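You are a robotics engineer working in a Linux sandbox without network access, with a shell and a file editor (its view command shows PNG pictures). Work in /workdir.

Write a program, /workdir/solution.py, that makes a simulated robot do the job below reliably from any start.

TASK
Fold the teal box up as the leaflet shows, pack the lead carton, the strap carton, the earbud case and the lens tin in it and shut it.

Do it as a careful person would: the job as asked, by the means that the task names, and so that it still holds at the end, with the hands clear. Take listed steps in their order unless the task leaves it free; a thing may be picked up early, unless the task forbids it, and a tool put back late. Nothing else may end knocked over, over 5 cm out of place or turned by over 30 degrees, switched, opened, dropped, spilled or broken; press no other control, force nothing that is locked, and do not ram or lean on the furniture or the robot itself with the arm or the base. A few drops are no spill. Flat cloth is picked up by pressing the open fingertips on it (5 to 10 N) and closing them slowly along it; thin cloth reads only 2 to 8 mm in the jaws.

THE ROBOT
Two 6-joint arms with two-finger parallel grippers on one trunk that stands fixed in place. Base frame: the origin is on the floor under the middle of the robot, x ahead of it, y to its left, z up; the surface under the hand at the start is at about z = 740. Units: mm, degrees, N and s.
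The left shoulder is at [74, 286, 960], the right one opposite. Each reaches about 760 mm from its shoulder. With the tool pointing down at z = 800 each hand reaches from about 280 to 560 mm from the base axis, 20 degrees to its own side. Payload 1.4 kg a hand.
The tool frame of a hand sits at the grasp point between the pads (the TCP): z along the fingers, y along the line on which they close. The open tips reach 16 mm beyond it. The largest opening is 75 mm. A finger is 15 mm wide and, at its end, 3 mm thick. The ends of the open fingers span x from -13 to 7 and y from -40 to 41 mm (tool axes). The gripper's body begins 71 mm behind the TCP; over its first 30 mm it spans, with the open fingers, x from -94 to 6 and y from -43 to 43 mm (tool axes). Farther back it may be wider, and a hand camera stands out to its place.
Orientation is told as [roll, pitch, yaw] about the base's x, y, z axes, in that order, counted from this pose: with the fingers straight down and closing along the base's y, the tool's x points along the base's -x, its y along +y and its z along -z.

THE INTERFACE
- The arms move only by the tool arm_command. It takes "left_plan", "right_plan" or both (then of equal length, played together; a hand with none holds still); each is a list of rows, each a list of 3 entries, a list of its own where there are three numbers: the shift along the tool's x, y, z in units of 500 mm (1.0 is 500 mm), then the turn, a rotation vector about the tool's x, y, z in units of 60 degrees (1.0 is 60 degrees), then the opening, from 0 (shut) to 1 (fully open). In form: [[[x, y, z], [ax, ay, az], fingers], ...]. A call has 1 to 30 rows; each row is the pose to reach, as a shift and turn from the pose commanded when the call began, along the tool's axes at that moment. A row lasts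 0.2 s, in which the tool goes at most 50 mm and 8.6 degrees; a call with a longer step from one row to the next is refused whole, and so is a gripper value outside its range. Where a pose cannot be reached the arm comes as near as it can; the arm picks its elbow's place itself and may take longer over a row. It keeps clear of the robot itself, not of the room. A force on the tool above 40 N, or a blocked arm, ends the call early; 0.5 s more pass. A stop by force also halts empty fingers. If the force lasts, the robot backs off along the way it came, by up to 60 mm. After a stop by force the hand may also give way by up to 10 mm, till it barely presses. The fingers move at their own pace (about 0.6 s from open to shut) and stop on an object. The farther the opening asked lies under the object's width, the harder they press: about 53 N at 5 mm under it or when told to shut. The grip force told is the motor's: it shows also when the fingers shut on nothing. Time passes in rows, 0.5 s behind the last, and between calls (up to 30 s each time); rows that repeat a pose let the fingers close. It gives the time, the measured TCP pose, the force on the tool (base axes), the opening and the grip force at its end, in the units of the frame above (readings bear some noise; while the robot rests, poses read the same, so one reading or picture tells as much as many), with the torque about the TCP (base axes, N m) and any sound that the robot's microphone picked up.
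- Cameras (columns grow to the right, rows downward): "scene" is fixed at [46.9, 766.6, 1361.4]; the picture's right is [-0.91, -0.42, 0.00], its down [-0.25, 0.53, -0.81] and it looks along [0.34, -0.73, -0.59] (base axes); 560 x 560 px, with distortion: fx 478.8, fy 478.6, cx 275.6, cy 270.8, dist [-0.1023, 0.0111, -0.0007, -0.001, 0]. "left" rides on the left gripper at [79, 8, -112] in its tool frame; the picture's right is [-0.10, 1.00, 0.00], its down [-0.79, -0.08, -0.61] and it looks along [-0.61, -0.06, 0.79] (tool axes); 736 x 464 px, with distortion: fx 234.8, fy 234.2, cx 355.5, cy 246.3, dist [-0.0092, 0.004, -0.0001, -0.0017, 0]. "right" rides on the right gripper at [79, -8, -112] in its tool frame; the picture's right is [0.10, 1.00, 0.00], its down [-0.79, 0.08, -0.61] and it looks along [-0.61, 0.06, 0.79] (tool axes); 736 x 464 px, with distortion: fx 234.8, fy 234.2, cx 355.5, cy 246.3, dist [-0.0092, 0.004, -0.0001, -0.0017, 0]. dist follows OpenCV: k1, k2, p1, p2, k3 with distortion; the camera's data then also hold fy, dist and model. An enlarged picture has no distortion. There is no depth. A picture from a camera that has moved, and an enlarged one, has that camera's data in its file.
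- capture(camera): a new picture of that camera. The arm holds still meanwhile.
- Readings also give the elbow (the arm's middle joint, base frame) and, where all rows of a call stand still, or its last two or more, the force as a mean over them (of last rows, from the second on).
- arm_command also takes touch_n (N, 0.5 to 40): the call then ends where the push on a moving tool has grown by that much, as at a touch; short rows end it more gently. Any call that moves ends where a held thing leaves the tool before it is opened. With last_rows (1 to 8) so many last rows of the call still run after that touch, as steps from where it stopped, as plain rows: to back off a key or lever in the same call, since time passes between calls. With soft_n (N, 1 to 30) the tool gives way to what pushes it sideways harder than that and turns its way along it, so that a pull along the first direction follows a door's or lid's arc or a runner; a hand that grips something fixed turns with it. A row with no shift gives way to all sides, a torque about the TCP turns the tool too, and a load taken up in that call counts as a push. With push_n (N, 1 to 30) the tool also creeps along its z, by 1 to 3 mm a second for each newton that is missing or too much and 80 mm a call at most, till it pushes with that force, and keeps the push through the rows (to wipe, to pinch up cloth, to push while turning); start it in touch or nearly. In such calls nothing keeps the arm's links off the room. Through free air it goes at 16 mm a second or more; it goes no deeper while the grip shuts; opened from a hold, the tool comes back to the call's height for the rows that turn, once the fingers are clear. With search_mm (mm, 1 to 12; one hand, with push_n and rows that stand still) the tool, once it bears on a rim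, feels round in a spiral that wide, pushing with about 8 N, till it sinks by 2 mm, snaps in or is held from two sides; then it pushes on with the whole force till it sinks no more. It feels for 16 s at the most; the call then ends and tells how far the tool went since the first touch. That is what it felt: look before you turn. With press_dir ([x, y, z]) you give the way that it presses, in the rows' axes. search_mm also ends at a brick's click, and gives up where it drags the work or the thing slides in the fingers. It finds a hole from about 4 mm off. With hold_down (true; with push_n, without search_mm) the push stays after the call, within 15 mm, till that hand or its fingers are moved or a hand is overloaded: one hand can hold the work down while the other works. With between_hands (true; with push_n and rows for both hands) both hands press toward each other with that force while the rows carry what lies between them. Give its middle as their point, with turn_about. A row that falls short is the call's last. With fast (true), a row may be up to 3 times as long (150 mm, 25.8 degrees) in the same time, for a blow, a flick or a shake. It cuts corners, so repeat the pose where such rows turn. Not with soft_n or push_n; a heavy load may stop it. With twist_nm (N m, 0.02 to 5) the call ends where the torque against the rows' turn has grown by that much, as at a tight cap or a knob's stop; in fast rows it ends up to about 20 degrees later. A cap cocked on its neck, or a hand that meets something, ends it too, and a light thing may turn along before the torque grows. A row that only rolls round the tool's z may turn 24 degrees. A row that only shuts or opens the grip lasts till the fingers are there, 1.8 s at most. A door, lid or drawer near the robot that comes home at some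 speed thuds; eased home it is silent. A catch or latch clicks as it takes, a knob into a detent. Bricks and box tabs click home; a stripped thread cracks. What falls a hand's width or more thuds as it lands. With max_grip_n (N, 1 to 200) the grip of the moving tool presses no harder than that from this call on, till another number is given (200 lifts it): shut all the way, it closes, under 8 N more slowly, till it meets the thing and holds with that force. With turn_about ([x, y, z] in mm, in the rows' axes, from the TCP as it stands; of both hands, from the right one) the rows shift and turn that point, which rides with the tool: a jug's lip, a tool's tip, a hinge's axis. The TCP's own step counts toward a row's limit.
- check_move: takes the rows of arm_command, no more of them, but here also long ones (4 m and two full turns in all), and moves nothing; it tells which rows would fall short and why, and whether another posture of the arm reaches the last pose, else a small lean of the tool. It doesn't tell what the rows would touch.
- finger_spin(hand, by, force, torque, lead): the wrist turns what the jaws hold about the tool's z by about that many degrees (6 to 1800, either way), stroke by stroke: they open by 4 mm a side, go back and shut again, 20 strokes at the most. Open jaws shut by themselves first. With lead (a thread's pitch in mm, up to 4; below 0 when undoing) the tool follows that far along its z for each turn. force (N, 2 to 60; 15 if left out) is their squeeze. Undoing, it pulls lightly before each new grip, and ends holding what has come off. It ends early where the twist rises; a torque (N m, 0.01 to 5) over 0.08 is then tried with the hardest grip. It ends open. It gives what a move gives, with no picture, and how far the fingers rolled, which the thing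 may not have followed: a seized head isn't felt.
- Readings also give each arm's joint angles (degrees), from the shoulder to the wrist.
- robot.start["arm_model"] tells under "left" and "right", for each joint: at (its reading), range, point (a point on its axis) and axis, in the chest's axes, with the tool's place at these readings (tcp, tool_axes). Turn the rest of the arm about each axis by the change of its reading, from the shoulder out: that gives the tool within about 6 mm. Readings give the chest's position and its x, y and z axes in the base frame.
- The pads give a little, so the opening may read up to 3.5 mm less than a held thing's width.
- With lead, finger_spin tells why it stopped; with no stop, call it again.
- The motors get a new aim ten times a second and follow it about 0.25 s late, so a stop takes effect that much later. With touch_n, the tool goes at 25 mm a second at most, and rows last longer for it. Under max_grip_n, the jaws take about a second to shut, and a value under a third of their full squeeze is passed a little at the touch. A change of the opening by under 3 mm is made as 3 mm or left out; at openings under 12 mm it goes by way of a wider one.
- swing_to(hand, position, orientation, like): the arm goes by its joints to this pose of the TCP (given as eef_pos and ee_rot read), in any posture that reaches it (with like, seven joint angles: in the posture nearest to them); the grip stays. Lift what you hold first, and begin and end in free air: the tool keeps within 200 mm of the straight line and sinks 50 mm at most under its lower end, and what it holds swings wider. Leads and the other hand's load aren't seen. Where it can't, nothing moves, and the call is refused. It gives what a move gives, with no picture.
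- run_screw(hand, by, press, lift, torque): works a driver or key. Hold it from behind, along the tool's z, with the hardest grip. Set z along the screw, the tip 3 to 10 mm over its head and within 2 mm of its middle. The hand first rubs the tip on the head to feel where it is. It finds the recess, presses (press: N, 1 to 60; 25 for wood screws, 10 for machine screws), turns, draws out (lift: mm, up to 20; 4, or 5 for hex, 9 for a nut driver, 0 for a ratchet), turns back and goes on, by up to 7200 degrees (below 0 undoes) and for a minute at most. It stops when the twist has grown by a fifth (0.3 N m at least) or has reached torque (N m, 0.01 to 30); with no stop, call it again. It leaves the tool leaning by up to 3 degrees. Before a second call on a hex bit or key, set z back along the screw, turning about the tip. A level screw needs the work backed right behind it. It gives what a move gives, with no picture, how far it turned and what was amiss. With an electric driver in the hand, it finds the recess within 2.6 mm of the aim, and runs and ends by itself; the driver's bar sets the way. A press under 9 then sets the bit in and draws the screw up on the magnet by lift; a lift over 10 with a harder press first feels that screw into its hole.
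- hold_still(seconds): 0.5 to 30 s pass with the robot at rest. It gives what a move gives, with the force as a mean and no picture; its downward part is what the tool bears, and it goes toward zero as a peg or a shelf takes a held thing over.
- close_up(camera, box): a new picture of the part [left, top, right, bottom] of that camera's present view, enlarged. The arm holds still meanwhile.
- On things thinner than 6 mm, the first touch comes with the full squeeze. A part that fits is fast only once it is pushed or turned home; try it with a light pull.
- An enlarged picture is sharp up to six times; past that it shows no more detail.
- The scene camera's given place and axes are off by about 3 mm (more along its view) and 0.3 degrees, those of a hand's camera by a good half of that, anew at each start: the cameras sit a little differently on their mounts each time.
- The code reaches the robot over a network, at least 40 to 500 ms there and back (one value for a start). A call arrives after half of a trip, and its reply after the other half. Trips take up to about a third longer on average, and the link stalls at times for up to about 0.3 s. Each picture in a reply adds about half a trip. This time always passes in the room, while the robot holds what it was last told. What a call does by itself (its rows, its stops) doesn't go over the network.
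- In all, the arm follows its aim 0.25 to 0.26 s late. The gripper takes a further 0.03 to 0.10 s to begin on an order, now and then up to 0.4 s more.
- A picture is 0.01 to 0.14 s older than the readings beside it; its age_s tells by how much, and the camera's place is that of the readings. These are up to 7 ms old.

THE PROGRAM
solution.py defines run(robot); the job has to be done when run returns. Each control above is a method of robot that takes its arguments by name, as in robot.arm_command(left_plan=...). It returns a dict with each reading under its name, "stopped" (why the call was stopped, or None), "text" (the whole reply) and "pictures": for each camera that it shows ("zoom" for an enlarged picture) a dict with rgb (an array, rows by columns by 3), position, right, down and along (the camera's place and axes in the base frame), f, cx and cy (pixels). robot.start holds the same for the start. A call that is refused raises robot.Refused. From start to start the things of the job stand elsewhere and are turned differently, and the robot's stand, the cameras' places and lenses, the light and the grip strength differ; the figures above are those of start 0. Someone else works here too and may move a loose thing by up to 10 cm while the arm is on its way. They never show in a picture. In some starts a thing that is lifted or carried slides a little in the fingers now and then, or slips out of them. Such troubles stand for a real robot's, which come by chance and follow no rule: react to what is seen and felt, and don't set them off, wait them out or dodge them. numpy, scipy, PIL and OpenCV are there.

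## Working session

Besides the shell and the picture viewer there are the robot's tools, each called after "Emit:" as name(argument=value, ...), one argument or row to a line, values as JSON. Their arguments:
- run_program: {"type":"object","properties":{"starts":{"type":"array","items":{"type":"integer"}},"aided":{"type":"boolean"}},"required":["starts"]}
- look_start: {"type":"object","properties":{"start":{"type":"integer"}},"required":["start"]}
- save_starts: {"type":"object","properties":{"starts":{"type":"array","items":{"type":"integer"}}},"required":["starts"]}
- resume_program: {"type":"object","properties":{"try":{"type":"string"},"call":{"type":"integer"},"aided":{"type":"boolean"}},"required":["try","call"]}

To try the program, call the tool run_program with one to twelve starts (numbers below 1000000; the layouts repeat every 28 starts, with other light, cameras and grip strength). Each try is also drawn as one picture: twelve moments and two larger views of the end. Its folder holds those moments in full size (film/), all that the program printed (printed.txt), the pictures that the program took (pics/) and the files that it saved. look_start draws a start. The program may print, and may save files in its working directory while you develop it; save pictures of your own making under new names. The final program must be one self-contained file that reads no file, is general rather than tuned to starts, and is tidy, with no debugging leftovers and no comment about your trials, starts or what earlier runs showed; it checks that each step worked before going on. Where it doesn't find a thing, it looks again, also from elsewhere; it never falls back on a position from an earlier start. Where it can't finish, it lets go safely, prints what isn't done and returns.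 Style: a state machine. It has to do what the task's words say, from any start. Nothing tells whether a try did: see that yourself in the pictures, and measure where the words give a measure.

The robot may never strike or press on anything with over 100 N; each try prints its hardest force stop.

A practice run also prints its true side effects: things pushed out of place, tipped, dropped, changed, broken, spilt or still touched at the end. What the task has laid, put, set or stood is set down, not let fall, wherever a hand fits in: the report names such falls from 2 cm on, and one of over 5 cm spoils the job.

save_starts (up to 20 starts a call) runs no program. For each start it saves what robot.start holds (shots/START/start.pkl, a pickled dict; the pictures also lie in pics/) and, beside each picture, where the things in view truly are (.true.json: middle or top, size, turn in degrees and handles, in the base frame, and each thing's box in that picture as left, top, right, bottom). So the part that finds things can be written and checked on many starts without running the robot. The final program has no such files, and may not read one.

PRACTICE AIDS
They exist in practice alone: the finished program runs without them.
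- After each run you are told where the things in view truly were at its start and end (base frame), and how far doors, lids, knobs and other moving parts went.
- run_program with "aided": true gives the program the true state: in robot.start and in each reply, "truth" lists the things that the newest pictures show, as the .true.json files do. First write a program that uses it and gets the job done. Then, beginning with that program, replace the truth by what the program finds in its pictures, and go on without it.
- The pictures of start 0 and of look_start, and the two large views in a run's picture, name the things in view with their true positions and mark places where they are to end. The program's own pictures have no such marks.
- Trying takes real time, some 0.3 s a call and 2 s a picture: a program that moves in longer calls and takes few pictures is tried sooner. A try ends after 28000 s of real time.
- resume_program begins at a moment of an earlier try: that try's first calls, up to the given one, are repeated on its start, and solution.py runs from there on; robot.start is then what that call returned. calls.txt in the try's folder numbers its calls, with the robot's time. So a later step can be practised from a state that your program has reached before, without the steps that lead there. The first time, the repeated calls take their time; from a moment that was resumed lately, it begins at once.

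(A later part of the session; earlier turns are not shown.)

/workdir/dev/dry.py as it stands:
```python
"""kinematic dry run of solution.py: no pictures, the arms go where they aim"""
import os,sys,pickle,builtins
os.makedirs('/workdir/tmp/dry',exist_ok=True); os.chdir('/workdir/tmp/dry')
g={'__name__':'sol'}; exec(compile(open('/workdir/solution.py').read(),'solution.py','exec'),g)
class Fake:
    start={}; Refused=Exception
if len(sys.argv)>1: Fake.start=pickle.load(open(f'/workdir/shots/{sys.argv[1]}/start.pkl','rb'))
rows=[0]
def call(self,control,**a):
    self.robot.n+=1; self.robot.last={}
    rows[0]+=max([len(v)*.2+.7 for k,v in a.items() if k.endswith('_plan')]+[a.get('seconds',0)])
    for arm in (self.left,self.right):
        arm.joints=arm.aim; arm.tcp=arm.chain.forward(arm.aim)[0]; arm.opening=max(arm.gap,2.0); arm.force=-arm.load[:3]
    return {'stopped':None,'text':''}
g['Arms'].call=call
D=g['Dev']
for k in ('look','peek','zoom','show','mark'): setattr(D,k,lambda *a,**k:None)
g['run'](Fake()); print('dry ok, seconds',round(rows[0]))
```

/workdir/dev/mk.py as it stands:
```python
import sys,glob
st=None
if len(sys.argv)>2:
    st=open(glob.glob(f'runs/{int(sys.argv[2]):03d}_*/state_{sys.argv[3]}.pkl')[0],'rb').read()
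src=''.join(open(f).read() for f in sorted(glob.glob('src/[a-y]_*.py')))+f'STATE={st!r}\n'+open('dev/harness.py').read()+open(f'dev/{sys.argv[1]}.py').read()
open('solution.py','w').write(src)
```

```bash
cd /workdir && wc -l src/*.py dev/harness.py dev/dry.py dev/mk.py && cat src/a_geom.py src/b_arms.py
```

```text
  102 src/a_geom.py
  261 src/b_arms.py
  378 src/c_sight.py
  229 src/d_bench.py
  486 src/e_folds.py
  159 src/f_things.py
   88 dev/harness.py
   18 dev/dry.py
    6 dev/mk.py
 1727 total
from collections import namedtuple
from itertools import product

import cv2
import numpy as np
from scipy.ndimage import map_coordinates
from scipy.spatial.transform import Rotation

TABLE_Z = 740.0
U, V, W = np.eye(3)
ZERO = np.zeros(3)
TOOL_DOWN = np.diag([-1.0, 1.0, -1.0])
HANDS = ("left", "right")


class Trouble(Exception):
    """A step cannot be done or did not work."""


# ---------------------------------------------------------------- geometry

def vec(*values):
    return np.array(values, float)


def unit(a):
    return a / np.linalg.norm(a)


def sin(deg):
    return np.sin(np.radians(deg))


def cos(deg):
    return np.cos(np.radians(deg))


def wrap(deg, period=360.0):
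    return (deg + period / 2) % period - period / 2


def from_rotvec(deg):
    return cv2.Rodrigues(np.radians(np.asarray(deg, float)))[0]


def to_rotvec(R):
    return np.degrees(Rotation.from_matrix(R).as_rotvec())


def turn(axis, deg):
    return from_rotvec(unit(np.asarray(axis, float)) * deg)


def heading(direction):
    return np.degrees(np.arctan2(direction[1], direction[0]))


def tool(yaw, pitch=0.0, roll=0.0):
    """Tool axes for the angles in which the robot reads its orientation."""
    return turn(W, yaw) @ turn(V, pitch) @ turn(U, roll) @ TOOL_DOWN


class Frame:
    """A rigid placement: local coordinates to outer ones."""

    def __init__(self, R=np.eye(3), t=ZERO):
        self.R, self.t = np.array(R, float), np.array(t, float)

    def __call__(self, points):
        return np.asarray(points, float) @ self.R.T + self.t

    def __matmul__(self, other):
        return Frame(self.R @ other.R, self(other.t))

    def inverse(self):
        return Frame(self.R.T, -self.R.T @ self.t)

    @staticmethod
    def about(point, R):
        return Frame(R, point - R @ point)

    @staticmethod
    def on_table(x, y, yaw):
        return Frame(turn(W, yaw), (x, y, TABLE_Z))

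    @property
    def yaw(self):
        return heading(self.R[:, 0])


WORLD = Frame()


def apart(a, b):
    """Distance and angle between two frames."""
    return np.linalg.norm(b.t - a.t), np.linalg.norm(to_rotvec(b.R @ a.R.T))


def between(a, b, share):
    return Frame(from_rotvec(share * to_rotvec(b.R @ a.R.T)) @ a.R, a.t + share * (b.t - a.t))


# -------------------------------------------------------------------- arms

JOINTS = [0, 1, 3, 4, 5, 6]                       # the readings that belong to moving joints
JOINT_PLAY = vec(0.27, 1.05, 0.8, 0.78, 0.78, 0.75)  # degrees by which friction holds a joint back
JOINT_SAG = vec(0.0, 0.1, 0.17, 0.05, 0.1, 0.0)
JOINT_STIFFNESS = vec(80, 80, 80, 11, 11, 11)     # N m / rad
STRAIGHT_ELBOW = 30.0
SPARE = vec(5, 5, 26, 6, 6, 6)                    # joint travel that a plan leaves unused
MOST_BEND = vec(105, 23)                          # mm and degrees by which a command may lead the tool
HULL = vec((0, 0, 0), (79, 0, -112), (-60, 0, -90), (0, 0, -185))   # TCP, camera, gripper, wrist
STAND = vec(205, 180, 230, 200)                   # how near in x these may come to the robot's stand
PARKED = vec(20, -20, 75, 30, 90, 0)              # high up, out of the scene camera's view
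TIP = 16.0                                        # fingertips beyond the TCP
OPEN = 75.0

# A way point: the middle between the fingertips, the tool axes, the opening, the force that the
# hand is to exert and its point of attack seen from that middle. None keeps the last value.
At = namedtuple("At", "tip R gap push lever", defaults=(None, None, None, None, ZERO))


class Chain:
    """Kinematics of one arm, from the model that the robot tells."""

    def __init__(self, model, chest):
        self.zero = np.array(model["at"])[JOINTS]
        self.low, self.high = np.array(model["range"], float)[JOINTS].T
        self.low[2] = STRAIGHT_ELBOW
        self.points = chest(np.array(model["point"])[JOINTS])
        self.axes = np.array([unit(chest.R @ a) for a in np.array(model["axis"])[JOINTS]])
        axes = Rotation.from_matrix(np.array(model["tool_axes"]).T).as_matrix()
        self.tcp = chest @ Frame(axes, model["tcp"])

    def forward(self, q):
        """The TCP's frame, and each joint's point and axis."""
        R, t, points, axes = np.eye(3), ZERO, [], []
        for point, axis, angle in zip(self.points, self.axes, q - self.zero):
            points.append(R @ point + t)
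            axes.append(R @ axis)
            Q = from_rotvec(axis * angle)
            R, t = R @ Q, t + R @ (point - Q @ point)
        return Frame(R, t) @ self.tcp, np.array(points), np.array(axes)

    def inverse(self, goal, q, margin=1.0):
        """Joint angles near q for a TCP frame, and how far they miss it."""
        for _ in range(30):
            tcp, points, axes = self.forward(q)
            miss = np.r_[goal.t - tcp.t, np.radians(to_rotvec(goal.R @ tcp.R.T)) * 200]
            if np.linalg.norm(miss) < 0.1:
                break
            J = np.vstack([np.cross(axes, tcp.t - points).T, axes.T * 200])
            step = np.degrees(np.linalg.solve(J.T @ J + 25 * np.eye(6), J.T @ miss))
            q = np.clip(q + step * min(1, 20 / np.abs(step).max()), self.low + margin, self.high - np.minimum(margin, 6))
        return q, np.linalg.norm(miss)

    def solve(self, goal, margin=1.0):
        """Like inverse, from the usual elbow-up posture."""
        shoulder = self.points[0]
        bearing = heading(goal.t - shoulder)
        roll = wrap(heading(goal.R[:, 1]) - 90 - bearing)
        mirror = np.sign(shoulder[1])
        return self.inverse(goal, vec(-mirror * bearing, 40, 95, 35, 90, np.clip(mirror * roll, -110, 110)), margin)


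class Arm:
    """One arm: what it is meant to do, what it was told, and what it reads."""

    def __init__(self, name, reading):
        self.name = name
        chest = Frame(np.array(reading["chest axes"]).T, reading["chest position"])
        self.chain = Chain(reading["arm_model"][name], chest)
        self.error = Frame()        # base frame to this arm's own idea of it
        self.gap = OPEN
        self.read(reading)
        self.told = self.tcp
        self.start_over()

    def read(self, reading):
        roll, pitch, yaw = reading[self.name + "_ee_rot"]
        self.tcp = Frame(tool(yaw, pitch, roll), reading[self.name + "_eef_pos"])
        self.joints = np.array(reading[self.name + "_joint angles"])[JOINTS]
        self.force = np.array(reading[self.name + "_wrist_force"])
        self.opening = reading[self.name + "_finger_gap"]
        self.squeeze = reading[self.name + "_finger_force"]

    def start_over(self):
        self.aim = self.joints
        self.sense, self.trim, self.load = np.zeros(6), np.zeros(6), np.zeros(6)

    def tip_in(self, frame, tcp=None):
        """The frame of the fingertips' middle, as measured, in the given frame."""
        return (self.error @ frame).inverse() @ (tcp or self.tcp) @ Frame(t=W * TIP)

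    def aim_in(self, frame):
        return self.tip_in(frame, self.chain.forward(self.aim)[0])

    def tcp_for(self, frame, tip, R):
        return self.error @ frame @ Frame(R, tip - TIP * R[:, 2])

    def row(self, q, load, gap):
        """The pose to tell so that the soft, sticky joints come to q and exert the load."""
        self.sense = np.clip(self.sense + (q - self.aim) / 0.12, -1, 1)
        self.aim, self.load, self.gap = q, load, gap
        tcp, points, axes = self.chain.forward(q)
        torque = np.cross(axes, (tcp(W * TIP) - points) / 1000) @ load[:3] + axes @ load[3:]
        bend = np.degrees(torque / JOINT_STIFFNESS)
        bend /= max(1.0, *(apart(tcp, self.chain.forward(q + bend)[0]) / MOST_BEND))
        told = q + JOINT_PLAY * self.sense - JOINT_SAG + self.trim + bend
        return self.chain.forward(np.clip(told, self.chain.low + 0.5, self.chain.high - 0.5))[0], gap

    def stations(self, frame, way):
        """Fingertip frame, load and opening: now and at each way point."""
        result = [(self.aim_in(frame), self.load, self.gap)]
        for at in way:
            now, load, gap = result[-1]
            if at.push is not None:
                load = np.r_[frame.R @ at.push, frame.R @ np.cross(at.lever, at.push) / 1000]
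            result.append((Frame(now.R if at.R is None else at.R, now.t if at.tip is None else at.tip),
                           load, gap if at.gap is None else at.gap))
        return result

    def along(self, frame, stations, counts):
        """Joint angles, loads and openings for straight lines between the stations."""
        q, steps = self.aim, []
        for (now, load, gap), (goal, new_load, new_gap), count in zip(stations, stations[1:], counts):
            for s in np.arange(1, count + 1) / count:
                tip = between(now, goal, s)
                q, miss = self.chain.inverse(self.tcp_for(frame, tip.t, tip.R), q)
                if miss > 6:
                    raise Trouble(f"the {self.name} hand cannot reach {frame(tip.t).round()}")
                steps.append((q, load + s * (new_load - load), gap + s * (new_gap - gap) if new_gap else 0.0))
        return steps

    def reaches(self, frame, way):
        """Whether all way points are in reach, clear of the stand and with some joint travel to spare."""
        goals = [self.tcp_for(frame, at.tip, at.R) for at in way]
        return all(self.clear(goal) for goal in goals) and all(self.chain.solve(goal, SPARE)[1] < 1 for goal in goals)

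    @staticmethod
    def clear(tcp):
        x, _, z = tcp(HULL).T
        return (x + 0.4 * np.maximum(812 - z, 0) > STAND).all()

    def across(self, frame, at):
        """The same for a swing by the joints, through free air."""
        goal = self.tcp_for(frame, at.tip, at.R)
        q, miss = self.chain.solve(goal)
        if miss > 6:
            raise Trouble(f"the {self.name} hand cannot reach {goal.t.round()}")
        return self.by_joints(q, self.gap if at.gap is None else at.gap)

    def by_joints(self, q, gap):
        count = int(np.ceil(max(np.abs(q - self.aim) / vec(4, 4, 4, 6, 6, 7)) + 1e-6))
        return [(self.aim + s * (q - self.aim), np.zeros(6), gap) for s in np.arange(1, count + 1) / count]


class Arms:
    """Sends the motions of both arms and takes their pictures."""

    def __init__(self, robot):
        self.robot = robot
        self.left, self.right = (Arm(name, robot.start) for name in HANDS)
        self.clicks = 0

    def call(self, control, **arguments):
        try:
            reply = getattr(self.robot, control)(**arguments)
        except self.robot.Refused as refusal:
            raise Trouble(f"the robot refused: {refusal}") from None
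        if "left_eef_pos" in reply:
            self.left.read(reply)
            self.right.read(reply)
        self.clicks += str(reply.get("heard")).count("click")
        return reply

    def move(self, frame, ways, speed=20.0, spin=6.0, **options):
        """Lead the arms of the dict through their way points, in step; speeds are per row."""
        stations = {arm: arm.stations(frame, way) for arm, way in ways.items()}
        counts = np.ones(max(map(len, ways.values())), int)
        for own in stations.values():
            for k, ((now, load, _), (goal, new_load, _)) in enumerate(zip(own, own[1:])):
                shift, swing = apart(now, goal)
                rows = max(shift / speed, swing / spin, np.linalg.norm((new_load - load)[:3]) / 5)
                counts[k] = max(counts[k], np.ceil(rows - 1e-3))
        self.play({arm: arm.along(frame, own, counts) for arm, own in stations.items()}, **options)

    def swing(self, frame, goals):
        self.play({arm: arm.across(frame, at) for arm, at in goals.items()})

    def settle(self, arm):
        """Take out what the joints' friction has left of a move."""
        miss = arm.aim - arm.joints
        off = np.abs(miss) > vec(0.12, 0.12, 0.15, 0.35, 0.35, 0.6)
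        if off.any():
            onward = off & (miss * arm.sense > 0.9 * np.abs(miss))
            arm.trim = np.where(onward, miss, 0.0)
            arm.sense = np.where(off, np.sign(miss), arm.sense)
            self.play({arm: [(arm.aim, arm.load, arm.gap)] * 2})
            arm.trim = np.zeros(6)

    def insist(self, arm, most):
        """Push on, by so many newtons at most, till the fingertips are where they are meant to be."""
        aim, points, axes = arm.chain.forward(arm.aim)
        levers = np.cross(axes, aim(W * TIP) - points)
        give = levers.T @ (levers / JOINT_STIFFNESS[:, None]) / 1000
        more = np.linalg.solve(give, aim(W * TIP) - arm.tcp(W * TIP))
        more /= max(1.0, np.linalg.norm(more) / most)
        self.play({arm: [(arm.aim, arm.load + np.r_[more, ZERO], arm.gap)] * 2})

    def play(self, steps, **options):
        rows = self.short_rows({arm: [arm.row(*step) for step in own] for arm, own in self.eased(steps).items()})
        for first in range(0, len(rows), 30):
            part, plans = rows[first:first + 30], {}
            for arm in steps:
                back = arm.told.inverse()
                plans[arm.name + "_plan"] = [[(back(pose.t) / 500).tolist(), (to_rotvec(back.R @ pose.R) / 60).tolist(),
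                                              float(np.clip(gap / OPEN, 0, 1))]
                                             for pose, gap in (row[arm] for row in part)]
            reply = self.call("arm_command", **plans, **options)
            why = reply["stopped"] or next((line for line in reply["text"].splitlines() if "out of reach" in line), None)
            for arm in steps:
                arm.told = arm.tcp if why else part[-1][arm][0]
            if why:
                raise Trouble(f"a move ended early: {why}")

    def anchor(self, arm):
        """Tell the arm its pose outright, so that both agree on it after a move that ended early."""
        roll, pitch, yaw = Rotation.from_matrix(arm.told.R @ TOOL_DOWN).as_euler("xyz", degrees=True)
        self.call("swing_to", hand=arm.name, position=arm.told.t.tolist(), orientation=[roll, pitch, yaw])

    @staticmethod
    def eased(steps):
        """The steps, divided where a stretched arm would move its joints fast under a load."""
        last, result = {arm: (arm.aim, arm.load) for arm in steps}, {arm: [] for arm in steps}
        for k in range(max(map(len, steps.values()))):
            goal = {arm: own[min(k, len(own) - 1)] for arm, own in steps.items()}
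            count = 1 + int(max(np.abs(q - last[arm][0])[1:3].max() / np.interp(q[2], (60, 100), (1.0, 3.5))
                                * (np.linalg.norm(load[:3]) > 8) for arm, (q, load, _) in goal.items()))
            for arm, (q, load, gap) in goal.items():
                result[arm] += [(q + s * (last[arm][0] - q), load + s * (last[arm][1] - load), gap)
                                for s in np.arange(count)[::-1] / count]
                last[arm] = q, load
        return result

    @staticmethod
    def short_rows(poses):
        """Rows for all arms together, none longer than the robot takes them."""
        last, rows = {arm: arm.told for arm in poses}, []
        for k in range(max(map(len, poses.values()))):
            goal = {arm: own[min(k, len(own) - 1)] for arm, own in poses.items()}
            count = int(np.max([vec(*apart(last[arm], goal[arm][0])) / (48, 8.4) for arm in poses])) + 1
            rows += [{arm: (between(last[arm], pose, s), gap) for arm, (pose, gap) in goal.items()}
                     for s in np.arange(1, count + 1) / count]
            last = {arm: pose for arm, (pose, _) in goal.items()}
        return rows

    def picture(self, camera, box=None):
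        if box is None:
            return Picture(self.call("capture", camera=camera)["pictures"][camera])
        return Picture(self.call("close_up", camera=camera, box=[float(b) for b in box])["pictures"]["zoom"])
```

```bash
cd /workdir && cat src/c_sight.py
```

```text
# ----------------------------------------------------------------- pictures

class Picture:
    """A picture with its camera."""

    def __init__(self, data):
        self.rgb = data["rgb"]
        self.height, self.width = self.rgb.shape[:2]
        self.camera = Frame(np.array([data["right"], data["down"], data["along"]]).T, data["position"])
        self.focal = vec(data["f"], data.get("fy", data["f"]))
        self.centre = vec(data["cx"], data["cy"])
        self.dist = np.array(data.get("dist", np.zeros(5)), float)
        smooth = cv2.GaussianBlur(self.rgb.astype(np.float32), (0, 0), 0.6)
        self.teal = (smooth[..., 1:].mean(-1) - smooth[..., 0]) / (smooth.mean(-1) + 12)
        grey = (np.abs(self.teal - 0.04) < 0.19) & (smooth.mean(-1) < 95)
        self.veil = cv2.morphologyEx(grey.astype(np.float32), cv2.MORPH_OPEN, np.ones((5, 5)))     # the grippers

    def project(self, points):
        local = (np.asarray(points, float) - self.camera.t) @ self.camera.R
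        depth = np.maximum(local[..., 2], 1.0)
        x, y = local[..., 0] / depth, local[..., 1] / depth
        k1, k2, p1, p2, k3 = self.dist
        r2 = x * x + y * y
        k = 1 + k1 * r2 + k2 * r2 ** 2 + k3 * r2 ** 3
        bent = np.stack([x * k + 2 * p1 * x * y + p2 * (r2 + 2 * x * x),
                         y * k + p1 * (r2 + 2 * y * y) + 2 * p2 * x * y], -1)
        return np.where((r2 < 4)[..., None], bent * self.focal + self.centre, -1e4)

    def rays(self, pixels):
        K = np.array([[self.focal[0], 0, self.centre[0]], [0, self.focal[1], self.centre[1]], [0, 0, 1]])
        flat = cv2.undistortPoints(np.asarray(pixels, float).reshape(-1, 1, 2), K, self.dist)[:, 0]
        return np.c_[flat, np.ones(len(flat))] @ self.camera.R.T

    def holds(self, pixels, border=3):
        x, y = pixels[..., 0], pixels[..., 1]
        return (x > border) & (x < self.width - border) & (y > border) & (y < self.height - border)

    def tints(self):
        """Masks of the colours that matter, judged against the wood of the table."""
        r, g, b = np.log(cv2.GaussianBlur(self.rgb.astype(np.float32), (0, 0), 0.8) + 2).transpose(2, 0, 1)
        wood = (np.abs(r - g - 0.32) < 0.22) & (np.abs(b - g + 0.45) < 0.25) & (g > 3.8)
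        red, blue, level = (c - np.median(c[wood] if wood.any() else c) for c in (r - g, b - g, g))
        grey = (blue > 0.16) & (np.abs(red + 0.26) < 0.18)
        return {"yellow": (blue < -0.35) & (np.abs(red + 0.05) < 0.25) & (level > -1.2),
                "pink": (blue > 0.2) & (red > -0.04) & (level > -1.2), "pale": grey & (level > -0.4),
                "robot": (blue > 0.1) & (red > -0.5) & (level <= -0.4), "wood": wood}

    def from_above(self, plane, reach):
        """A function that maps a mask of the picture on a plane, with a cell for each millimetre."""
        x, y = np.meshgrid(np.arange(-reach[0], reach[0]), np.arange(-reach[1], reach[1]))
        pixels = np.float32(self.project(plane(np.stack([x, y, 0 * x], -1))))
        return lambda mask, outside=0: cv2.remap(np.float32(mask), pixels, None, cv2.INTER_LINEAR, borderValue=outside) > 0.5

    @staticmethod
    def sample(image, pixels):
        return map_coordinates(image, [pixels[..., 1], pixels[..., 0]], order=1, mode="nearest")


def climb(merit, start, steps):
    """A summit of the merit near the start, and its height; the steps are halved three times."""
    best, height = np.array(start, float), merit(*start)
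    for scale in (1, 0.5, 0.25, 0.125):
        risen = True
        while risen:
            risen = False
            for step in np.r_[np.diag(steps), -np.diag(steps)] * scale:
                found = merit(*(best + step))
                if found > height:
                    best, height, risen = best + step, found, True
    return best, height


def filled(shape, *polygons):
    canvas = np.zeros(shape, np.uint8)
    for polygon in polygons:
        cv2.fillPoly(canvas, [np.round(np.clip(polygon, -2000, 2000) * 8).astype(np.int32)], 1, shift=3)
    return canvas > 0


# ------------------------------------------------------------------ the box
# Box frame: u across the blank, v towards the lid, w up from the table; origin under the
# middle of the bottom. Panels are given as they lie in the flat blank.

CARD = 2.7


class Panel:
    def __init__(self, parent, hinge, outward, outline, creases, holes=()):
        self.parent, self.outward = parent, outward
        self.hinge = vec(*hinge, CARD / 2)
        self.axis = np.cross(outward, W)
        self.outline = np.array(outline, float)
        self.length = ((self.outline - hinge) @ outward[:2]).max()
        rim = np.array(self.rim_of(self.outline, creases, 1)
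                       + [point for hole in holes for point in self.rim_of(np.array(hole), (), -1)])
        self.rim, self.normals, self.on_crease = rim[:, :3], rim[:, 3:6], rim[:, 6] > 0
        self.corner = self.outline.min(0) - 2
        self.mask = np.zeros(((self.outline.max(0) - self.corner + 2) * 2).astype(int)[::-1], np.uint8)
        cv2.fillPoly(self.mask, [np.round((np.array(line) - self.corner) * 2).astype(np.int32)
                                 for line in (outline, *holes)], 1)

    @staticmethod
    def rim_of(line, creases, side):
        ends = np.roll(line, -1, 0)
        side = side * np.sign((line[:, 0] * ends[:, 1] - line[:, 1] * ends[:, 0]).sum())
        rim = []
        for index, (a, b) in enumerate(zip(line, ends)):
            size = np.linalg.norm(b - a)
            along = (b - a) / size
            rim += [(*(a + along * s), CARD / 2, side * along[1], -side * along[0], 0, index in creases)
                    for s in np.arange(2.5, size - 2.5, 4.0)]
        return rim

    def covers(self, points):
        cell = np.round((points[..., :2] - self.corner) * 2).astype(int)
        return self.mask[np.clip(cell[..., 1], 0, self.mask.shape[0] - 1),
                         np.clip(cell[..., 0], 0, self.mask.shape[1] - 1)] > 0


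def blank_panels():
    def both(half):
        return half + [(-u, v) for u, v in half[::-1]]

    slots = [[(s * 34.7, -73.5), (s * 71.3, -73.5), (s * 71.3, -69), (s * 34.7, -69)] for s in (-1, 1)]
    panels = {
        "bottom": Panel(None, (0, 0), V, both([(96.6, -76.7), (96.6, 76.6)]), (0, 1, 2, 3), slots),
        "front": Panel("bottom", (0, -76.7), -V, both([(97, -76.7), (97, -129.7)]), (1, 3)),
        "top": Panel("front", (0, -129.7), -V, both([(93.2, -129.7), (93.2, -136.3)]), (1, 3)),
        "inner": Panel("top", (0, -136.3), -V, both([(93, -136.3), (90.3, -187.5), (70, -187.5), (68, -190.5),
                                                    (37, -190.5), (35.5, -187.5)]), (11,)),
        "back": Panel("bottom", (0, 76.6), V, both([(96, 76.6), (96, 129.7)]), (1, 3)),
        "lid": Panel("back", (0, 129.7), V, both([(92.3, 129.7), (92.3, 272.6)]), (0, 1, 2, 3)),
        "flap": Panel("lid", (0, 272.6), V, both([(86.5, 272.6), (75, 314.5)]), (3,)),
    }
    wing = [(92.3, 135), (98, 136.5), (108.5, 141), (118.5, 151), (127.5, 165), (136.3, 183), (136.3, 245.7),
            (92.3, 263)]
    ear = [(98.7, 73.3), (146.7, 73.3), (146.7, 114), (136.8, 132.6), (98.7, 132.6)]
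    for s, side in ((-1, "left"), (1, "right")):
        panels[f"{side} side"] = Panel("bottom", (s * 96.6, 0), s * U, [
            (s * 96.6, -73.3), (s * 148.5, -73.3), (s * 148.5, 73.3), (s * 96.6, 73.3)], (0, 2, 3))
        panels[f"{side} wing"] = Panel("lid", (s * 92.3, 210), s * U, [(s * u, v) for u, v in wing], (7,))
        for e, end in ((-1, "front"), (1, "back")):
            panels[f"{side} {end} ear"] = Panel(f"{side} side", (s * 122, e * 73.3), e * V,
                                                [(s * u, e * v) for u, v in ear], (0,))
    return panels


PANELS = blank_panels()
HINGES = [name for name in PANELS if name != "bottom"]
RIM_PANEL = np.concatenate([[k] * len(p.rim) for k, p in enumerate(PANELS.values())])
RIM_CREASE = np.concatenate([p.on_crease for p in PANELS.values()])


def panel_frames(pose, angles):
    """For each panel, where its points in the flat blank have got to."""
    frames = {"bottom": pose}
    for name in HINGES:
        panel = PANELS[name]
        frames[name] = frames[panel.parent] @ Frame.about(panel.hinge, turn(panel.axis, angles[name]))
    return frames


def card_in_the_way(frames, eye, points):
    """Per panel and point: where the ray from the eye meets the panel, 1 being the point itself."""
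    hits = np.full((len(PANELS), len(points)), np.inf)
    for k, (name, panel) in enumerate(PANELS.items()):
        back = frames[name].inverse()
        start = back(eye)
        ray = back(points) - start
        share = (CARD / 2 - start[2]) / np.where(np.abs(ray[:, 2]) < 1e-6, 1e-6, ray[:, 2])
        met = (share > 0) & (share < 50)
        met[met] = panel.covers(start + share[met, None] * ray[met])
        hits[k, met] = share[met]
    return hits


Rim = namedtuple("Rim", "points pixels across panel")


def visible_rim(picture, frames):
    """The points of the card's rim at which the picture should change from teal to something else."""
    eye = picture.camera.t
    points, normals, faces = [], [], []
    for name, panel in PANELS.items():
        frame = frames[name]
        face = frame.R[:, 2] * np.sign((eye - frame(panel.hinge)) @ frame.R[:, 2])
        points.append(frame(panel.rim) + face * CARD / 2)
        normals.append(panel.normals @ frame.R.T)
        faces.append(np.tile(face, (len(panel.rim), 1)))
    points, normals, faces = map(np.concatenate, (points, normals, faces))
    sight = eye - points
    distance = np.linalg.norm(sight, axis=1)
    sight /= distance[:, None]
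    pixels = picture.project(points)
    tangent = picture.project(points + np.cross(faces, normals)) - pixels
    across = tangent[:, ::-1] * (1, -1) / (np.linalg.norm(tangent, axis=1)[:, None] + 1e-9)
    stretch = ((picture.project(points + normals) - pixels) * across).sum(1)
    across *= np.sign(stretch)[:, None]
    scale = picture.focal[0] / distance
    facing, cut = (faces * sight).sum(1), (normals * sight).sum(1)
    beyond = points + normals * np.clip(1.6 / (np.abs(stretch) + 1e-6), 1.2, 12)[:, None] - faces * CARD / 2
    hits = card_in_the_way(frames, eye, np.r_[points - normals - faces * CARD / 2, beyond])
    hits[RIM_PANEL, np.arange(len(points))] = np.inf
    hidden, behind = hits.min(0).reshape(2, -1)
    shows_cut = ~RIM_CREASE & (cut * CARD * scale > 1.2) & (behind > 1.01)
    seen = picture.holds(pixels) & (hidden > 0.995)
    own = seen & (facing > np.where(RIM_CREASE, 0.01, 0.1)) & (np.isinf(behind) | shows_cut)
    other = seen & shows_cut & np.isfinite(behind) & (cut * CARD * scale > 2.5)
    far_side = points[other] - faces[other] * CARD
    return Rim(np.r_[points[own], far_side], np.r_[pixels[own], picture.project(far_side)],
               np.r_[across[own], -across[other]], np.r_[RIM_PANEL[own], RIM_PANEL[other]])


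def find_edges(picture, rim, reach):
    """For each rim point, the offset in pixels to the nearest place where the teal ends, or nan."""
    offsets = np.arange(-reach - 3, reach + 4.01, 0.5)
    pixels = rim.pixels[:, None] + rim.across[:, None] * offsets[:, None]
    profile = picture.sample(picture.teal, pixels)
    drop = profile[:, 4:-8] - profile[:, 8:-4]
    before, at, after = drop[:, :-2], drop[:, 1:-1], drop[:, 2:]
    veiled = picture.sample(picture.veil, pixels[:, 13:-1]) > 0.5
    edge = (at >= before) & (at > after) & (at > 0.15) & (profile[:, 3:-11] > 0.25) & ~veiled
    places = offsets[7:-7]
    nearest = np.where(edge, np.abs(places), np.inf).argmin(1)
    pick = np.arange(len(nearest)), nearest
    curve = np.minimum(before[pick] - 2 * at[pick] + after[pick], -1e-6)
    return np.where(edge[pick], places[nearest] + 0.25 * (before[pick] - after[pick]) / curve, np.nan)


def unveiled(picture, rim):
    """Which rim points are not behind the robot."""
    inside, outside = rim.pixels - 2 * rim.across, rim.pixels + 3 * rim.across
    return (np.abs(picture.sample(picture.teal, inside) - 0.07) > 0.2) & (picture.sample(picture.veil, outside) < 0.5)


def moved_by(name):
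    """Which panels turn with a hinge."""
    def below(panel):
        return panel is not None and (panel == name or below(PANELS[panel].parent))
    return np.array([below(panel) for panel in PANELS])


MOVED_BY = {name: moved_by(name) for name in HINGES}
Fit = namedtuple("Fit", "pose angles matched share")


def fit_box(picture, pose, angles, loose=(), ignore=(), reaches=(24, 16, 10, 6, 4, 3, 2)):
    """Fit the box's pose, and the loose hinges' angles, to the edges in a picture."""
    angles, first, total = dict(angles), dict(angles), np.zeros(6)
    ignored = np.any([MOVED_BY[name] for name in ignore] + [np.zeros(len(PANELS), bool)], 0)
    for reach in reaches:
        for _ in range(2):
            frames = panel_frames(pose, angles)
            rim = visible_rim(picture, frames)
            rim = Rim(*(part[~ignored[rim.panel]] for part in rim))
            offsets = find_edges(picture, rim, reach)
            found = ~np.isnan(offsets)
            if found.sum() < 12:
                return Fit(pose, angles, 0, 0.0)
            points, pixels, across, panel = (part[found] for part in rim)
            offsets, middle = offsets[found], points.mean(0)
            motions = [np.tile(axis, (len(points), 1)) for axis in np.eye(3)]
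            motions += [np.cross(axis, points - middle) * np.radians(1) for axis in np.eye(3)]
            for name in loose:
                frame, own = frames[name], PANELS[name]
                motions.append(np.cross(frame.R @ own.axis, points - frame(own.hinge))
                               * np.radians(1) * MOVED_BY[name][panel, None])
            J = np.array([((picture.project(points + 0.1 * m) - pixels) * across).sum(1) * 10 for m in motions]).T
            doubt = np.r_[25, 25, 6, 2, 2, 8, np.full(len(loose), 10.0)]
            prior = (reach / doubt) ** 2
            gone = np.r_[total, [angles[name] - first[name] for name in loose]]
            step = np.zeros(len(doubt))
            for _ in range(3):
                weight = 1 / (1 + ((offsets - J @ step) / (reach / 4)) ** 2)
                step = np.linalg.solve(J.T @ (J * weight[:, None]) + np.diag(prior),
                                       J.T @ (weight * offsets) - prior * gone)
            total += step[:6]
            pose = Frame(t=step[:3]) @ Frame.about(middle, from_rotvec(step[3:6])) @ pose
            for name, change in zip(loose, step[6:]):
                angles[name] += change
    matched = int((np.abs(offsets) < 1.2).sum())
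    return Fit(pose, angles, matched, matched / max(matched, unveiled(picture, rim).sum(), 1))


def agreement(picture, pose, angles, reach=3):
    """Rim points that the picture confirms, less those that it refutes."""
    rim = visible_rim(picture, panel_frames(pose, angles))
    closeness = np.nan_to_num(1 - (find_edges(picture, rim, reach) / (reach + 1)) ** 2)
    return closeness.sum() - 0.5 * ((closeness == 0) & unveiled(picture, rim)).sum()


def measure_box(picture, pose, angles, ranges):
    """Like fit_box, for hinges of which no more is known than a range of angles."""
    pose, angles = fit_box(picture, pose, angles, ignore=ranges).pose, dict(angles)
    for name, (low, high) in ranges.items():
        expected = angles[name]
        angles[name] = max(np.arange(low, high + 1, 2.0), key=lambda angle: agreement(
            picture, pose, {**angles, name: angle}) - 0.03 * abs(angle - expected))
    return fit_box(picture, pose, angles, list(ranges), reaches=(4, 3, 2))


def card_outlines(angles):
    return [frame(np.insert(PANELS[name].outline, 2, CARD / 2, 1)) for name, frame in panel_frames(WORLD, angles).items()]


def find_box(picture, angles):
    """The pose on the table in which the box best covers the largest patch of teal, and how well it does."""
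    teal = cv2.morphologyEx(np.uint8(picture.teal > 0.25), cv2.MORPH_OPEN, np.ones((3, 3)))
    count, labels, stats, _ = cv2.connectedComponentsWithStats(cv2.dilate(teal, np.ones((5, 5))))
    if count < 2:
        return None, 0.0
    teal = ((labels == 1 + stats[1:, 4].argmax()) & (teal > 0))[::2, ::2]
    outlines = card_outlines(angles)
    points, breaks = np.concatenate(outlines), np.cumsum([len(outline) for outline in outlines])[:-1]
    middle = (points.min(0) + points.max(0)) / 2

    def pose(x, y, yaw):
        return Frame.on_table(x, y, yaw) @ Frame(t=-middle * (1, 1, 0))

    def likeness(*place):
        shown = filled(teal.shape, *np.split(picture.project(pose(*place)(points)) / 2, breaks))
        return (shown & teal).sum() / (shown | teal).sum()

    ray = picture.rays(np.argwhere(teal).mean(0)[::-1] * 2)[0]
    x, y, _ = picture.camera.t + ray * (TABLE_Z + middle[2] - picture.camera.t[2]) / ray[2]
    place, merit = max((climb(likeness, (x, y, yaw), (12, 12, 8)) for yaw in range(0, 360, 45)), key=lambda top: top[1])
    return pose(*place), merit


# --------------------------------------------------------------- the things

class Thing:
    """A thing to pack; its x runs along its longer side."""

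    def __init__(self, length, width, height, rounding, tint):
        self.length, self.width, self.height, self.tint = length, width, height, tint
        self.round = rounding * 2 == width
        self.outline = np.array([(np.sign(cos(corner + 45)) * (length / 2 - rounding) + rounding * cos(corner + arc),
                                  np.sign(sin(corner + 45)) * (width / 2 - rounding) + rounding * sin(corner + arc), 0)
                                 for corner in (0, 90, 180, 270) for arc in (0, 22, 45, 68, 90)])


THINGS = {"lead carton": Thing(66, 46, 20, 0, "yellow"), "strap carton": Thing(70, 36, 17, 0, "pink"),
          "earbud case": Thing(58, 38, 21, 11, "pale"), "lens tin": Thing(46, 46, 18, 23, "pale")}
Sighting = namedtuple("Sighting", "pose likeness")


def sightings(picture, thing, floor, reach):
    """Where the picture shows something like the thing, on the floor given and within reach of its origin."""
    view = picture.from_above(floor @ Frame(t=W * thing.height), reach)
    tints = picture.tints()
    own, hidden = view(tints[thing.tint]), view(tints["robot"], outside=1) & ~view(tints[thing.tint])
    own = cv2.morphologyEx(own.astype(np.uint8), cv2.MORPH_CLOSE, np.ones((5, 5)))
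    count, labels, stats, middles = cv2.connectedComponentsWithStats(cv2.morphologyEx(own, cv2.MORPH_OPEN, np.ones((9, 9))))
    eye, found = floor.inverse()(picture.camera.t), []
    for label in range(1, count):
        place, size, area = stats[label, :2], stats[label, 2:4], stats[label, 4]
        if not 0.3 < area / (thing.length * thing.width) < 3.5 or place.min() == 0 or (place + size - 2 * vec(*reach)).max() == 0:
            continue
        corner = np.maximum(middles[label].astype(int) - 75, 0)
        window = np.s_[corner[1]:corner[1] + 150, corner[0]:corner[0] + 150]
        blob = (cv2.dilate((labels[window] == label).astype(np.uint8), np.ones((7, 7))) & own[window]) > 0
        other, shift = (own[window] == 0) & ~hidden[window], vec(*reach) - corner

        def likeness(x, y, yaw):
            top = (thing.outline @ turn(W, yaw).T)[:, :2] + (x, y)
            foot = top + (eye[:2] - top) * thing.height / eye[2]
            face = filled(blob.shape, top + shift)
            whole = filled(blob.shape, cv2.convexHull(np.float32(np.r_[top, foot] + shift))[:, 0])
            shown = face if thing.tint == "pale" else whole
            return (whole & blob).sum() / (blob.sum() + (shown & other).sum() + 0.25 * (shown & hidden[window]).sum())

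        first = middles[label] - reach
        (x, y, yaw), merit = max((climb(likeness, (*first, yaw), (6, 6, 10)) for yaw in (0, 60, 120)), key=lambda top: top[1])
        found.append(Sighting(floor @ Frame(turn(W, yaw), (x, y, 0)), merit))
    return found
```

```bash
cd /workdir && cat src/d_bench.py
```

```text
# ---------------------------------------------------------------- the bench

KEPT = 0.585            # share of a fold that a crease keeps
SETTING = 6.0           # seconds that it takes to set
CLEAR = 120.0           # height at which the fingertips pass over the walls
GRIND = 0.45            # friction of the card on the table


def leaning(camera_side, lean=0.0):
    """Fingers down, the camera on the given side, and the hand leaning to that side."""
    return tool(heading(camera_side) - 180, -lean)


def finger(tip, R, side, gap, push=ZERO):
    """The way point that puts the fingertip on the given side of the hand at tip."""
    half = R[:, 1] * np.sign(R[:, 1] @ side) * gap / 2
    return At(tip - half, R, gap, push, half)


def drawn_back(at, length):
    return at._replace(tip=at.tip - at.R[:, 2] * length)


class Bench:
    """The arms, and what is known of the table, the box and the things."""

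    def __init__(self, robot):
        self.arms = Arms(robot)
        self.left, self.right = self.arms.left, self.arms.right
        self.scene = Picture(robot.start["pictures"]["scene"])
        self.edge = None            # x of the table's near edge
        self.box = Frame(t=W * TABLE_Z)
        self.box_touched = False
        self.angles = dict.fromkeys(HINGES, 0.0)
        self.things = {}
        self.packed = set()

    def panel(self, name, **angles):
        """Where a panel is in the box's frame, with these hinges at other angles."""
        return panel_frames(WORLD, {**self.angles, **angles})[name]

    def in_box(self, at):
        """A way point of the base frame, in the box's frame."""
        return at._replace(tip=self.box.inverse()(at.tip), R=self.box.R.T @ at.R)

    def tip(self, arm):
        return arm.aim_in(self.box).t

    def own_side(self, arm):
        return V * np.sign(self.box.R[1, 1]) * (1 if arm is self.left else -1)

    def choose(self, arm, plan, options):
        """The first option for which the arm reaches all of the plan's way points."""
        for option in options:
            if arm.reaches(self.box, plan(option)):
                return option
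        raise Trouble(f"the {arm.name} hand cannot reach the place")

    # ---- moving

    def move(self, arm, *way, **options):
        self.arms.move(self.box, {arm: way}, **options)

    def wait(self, seconds=SETTING):
        self.arms.call("hold_still", seconds=seconds)

    def drawn_in(self, arm, at):
        """The way point, moved towards the shoulder or away from it as far as the arm needs."""
        home = unit((self.box.inverse()(arm.chain.points[0]) - at.tip) * (1, 1, 0))
        shift = self.choose(arm, lambda shift: [at._replace(tip=at.tip + home * shift)],
                            (0, 15, -15, 30, -30, 45, -45, 60, 80, 100))
        return at._replace(tip=at.tip + home * shift)

    def rise(self, arm, height=CLEAR):
        now = arm.aim_in(self.box)
        if now.t[2] < height - 10:
            self.move(arm, At(push=ZERO), self.drawn_in(arm, At(now.t + W * (height - now.t[2]), now.R)), speed=25)

    def travel(self, arm, at, height=CLEAR):
        """Up, over and down to a way point."""
        self.rise(arm, height)
        above = at._replace(tip=at.tip + W * max(height - at.tip[2], 0))
        self.arms.swing(self.box, {arm: self.drawn_in(arm, above)})
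        self.move(arm, at)

    def park(self, *arms):
        for arm in arms:
            self.rise(arm)
        steps = {arm: arm.by_joints(PARKED, arm.gap) for arm in arms if np.abs(arm.aim - PARKED).max() > 1}
        if steps:
            self.arms.play(steps)

    def let_all_go(self):
        """Open both hands where they are, draw them back and park them."""
        for arm in (self.right, self.left):
            arm.start_over()
            now = arm.aim_in(self.box)
            if arm.opening > 25 and arm.squeeze > 10:
                self.attempt(self.move, arm, At(now.t * (1, 1, 0) + W * 8), speed=8)
            if arm.opening > 0.5:
                self.attempt(self.move, arm, *[At(gap=min(OPEN, arm.opening + 22))] * 4, max_grip_n=200)
            now = arm.aim_in(self.box)
            if now.t[2] < 260:
                self.attempt(self.move, arm, drawn_back(At(now.t + W * 8, now.R), 50), speed=12)
                self.attempt(self.rise, arm, 230)
            self.attempt(self.arms.play, {arm: arm.by_joints(PARKED, arm.gap)})
            self.attempt(self.arms.anchor, arm)

    def attempt(self, action, *arguments, **options):
        try:
            action(*arguments, **options)
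        except Trouble:
            self.left.start_over()
            self.right.start_over()

    # ---- looking

    def overview(self, middle, reach):
        """An enlarged picture of the scene camera that takes in a part of the table."""
        self.park(self.left, self.right)
        corners = self.scene.project(middle + vec(*reach) * list(product((-1, 1), (-1, 1), (0, 1))))
        low, high = np.maximum(corners.min(0), 0), np.minimum(corners.max(0), self.scene.width)
        half = (high - low).max() / 2
        centre = np.clip((low + high) / 2, half, self.scene.width - half)
        return self.arms.picture("scene", [*(centre - half), *(centre + half)])

    def locate(self, ranges={}):
        """Find the box afresh, and the angles of the hinges given, with the scene camera."""
        self.park(self.left, self.right)
        self.scene = self.arms.picture("scene")
        pose, merit = find_box(self.scene, self.angles)
        if merit < 0.4:
            raise Trouble("the box is not to be seen")
        picture = self.overview(pose(V * 50), (170, 240, 60))
        fit = measure_box(picture, pose, self.angles, ranges)
        note("located", merit * 100, fit.share * 100, fit.pose.t, fit.pose.yaw, [fit.angles[name] for name in ranges])
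        self.box, self.box_touched, self.angles = Frame.on_table(*fit.pose.t[:2], fit.pose.yaw), False, fit.angles
        self.left.error = self.right.error = WORLD

    def look(self, arm, ranges={}):
        """Find the box, and the angles of the hinges given, in a picture of that hand."""
        fit = measure_box(self.arms.picture(arm.name), arm.error @ self.box, self.angles, ranges)
        if fit.matched < 40 or fit.share < 0.5:
            raise Trouble(f"the {arm.name} hand does not see the box as expected")
        if self.box_touched:
            seen = arm.error.inverse() @ fit.pose
            self.box, self.box_touched = Frame.on_table(*seen.t[:2], seen.yaw), False
        arm.error, self.angles = fit.pose @ self.box.inverse(), fit.angles

    # ---- holding and shifting the box

    @staticmethod
    def check_grip(arm, thickness=CARD):
        if not -2.0 < arm.opening - thickness < 3.5 or arm.opening < 1:
            raise Trouble(f"the {arm.name} hand has not got the card between its pads")

    def bear_down(self, arm, at, force):
        """Press with that force where the hand stands; the readings correct the first guess."""
        self.move(arm, at._replace(push=-W * force * 0.8), speed=4)
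        force = force * 0.8 + np.clip(force - arm.force[2], -8, 8)
        self.move(arm, At(push=-W * force, lever=at.lever))
        self.box_touched = True
        return force

    def press_on(self, arm, at, force):
        """Come down on the card along the fingers, and press; returns the force told."""
        self.travel(arm, drawn_back(at, 90), 100)
        self.look(arm)
        self.move(arm, at._replace(tip=at.tip + W * 12))
        self.move(arm, at, speed=4)
        return self.bear_down(arm, at, force)

    def hold(self, arm, spot, force, leans=(22, 27, 32, 16, 10)):
        """Hold the box down at a spot with the shut fingers; returns the force told."""
        def way(lean):
            at = At(spot + W * (CARD + 6 * sin(lean)), leaning(self.own_side(arm), lean), 0.0)
            return at, drawn_back(at, 90)

        return self.press_on(arm, way(self.choose(arm, way, leans))[0], force)

    def against(self, arm, way, holder, force, **options):
        """Lead one hand along the way while the holder takes up its push."""
        counter = [At(push=-W * force - 0.5 * at.push * (1, 1, 0)) for at in way]
        self.arms.move(self.box, {arm: way, holder: counter}, **options)
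        self.box_touched = True

    def slide(self, arm, goal):
        """Slide and turn the box towards a pose, with both fingertips on its bottom."""
        start = self.box
        home = heading(start.inverse()(arm.chain.points[0])) - wrap(goal.yaw - start.yaw) / 2
        flat = max(self.angles.values()) < 30

        def way(option):
            nearer, lean, bearing = option
            side = turn(W, home + bearing) @ U
            on = Frame(leaning(side, lean), side * nearer + W * (CARD + 6 * sin(lean)))
            stops = [start.inverse() @ between(start, goal, share) @ on for share in (0, 0.5, 1)]
            return [At(stop.t + W * height, stop.R, 70.0) for height in (0, 80) for stop in stops]

        on = way(self.choose(arm, way, product((0, 45) if flat else (0,), (10, 20, 0, 28), (0, 25, -25, 50, -50))))[0]
        force = self.press_on(arm, on, 14)
        start, held = self.box, arm.tip_in(self.box)
        distance, angle = apart(start, goal)
        count = int(max(distance / 40, angle / 14)) + 1
        drag = (goal.t - start.t) / (distance + angle) * GRIND * 14
        for share in [*np.arange(1, count + 1) / count, 1]:
            self.box = between(start, goal, share)
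            self.move(arm, on._replace(push=self.box.R.T @ drag - W * force), speed=12, spin=4)
            force += np.clip(14 - arm.force[2], -6, 6) * 0.7
            now = self.box @ arm.tip_in(self.box) @ held.inverse()
            drag += (self.box.t - now.t) * (1, 1, 0) * 0.12
        self.box = Frame.on_table(*now.t[:2], now.yaw)
        self.move(arm, on._replace(push=-W * force), At(push=ZERO))
        self.rise(arm, 90)
        self.look(arm)

    def bring(self, x, y, yaw):
        """Have the box stand at this pose, with the hands free."""
        goal = Frame.on_table(x, y, yaw)
        for _ in range(4):
            distance, angle = apart(self.box, goal)
            note("bring", self.box.t, self.box.yaw, goal.t, goal.yaw)
            if distance < 14 and angle < 5:
                return
            arm, idle = (self.left, self.right) if self.box.t[1] + y > -40 else (self.right, self.left)
            self.park(idle)
            self.slide(arm, between(self.box, goal, min(1, 70 / (angle + 1e-3))))
            self.locate()
        raise Trouble("the box does not slide to its place")
```

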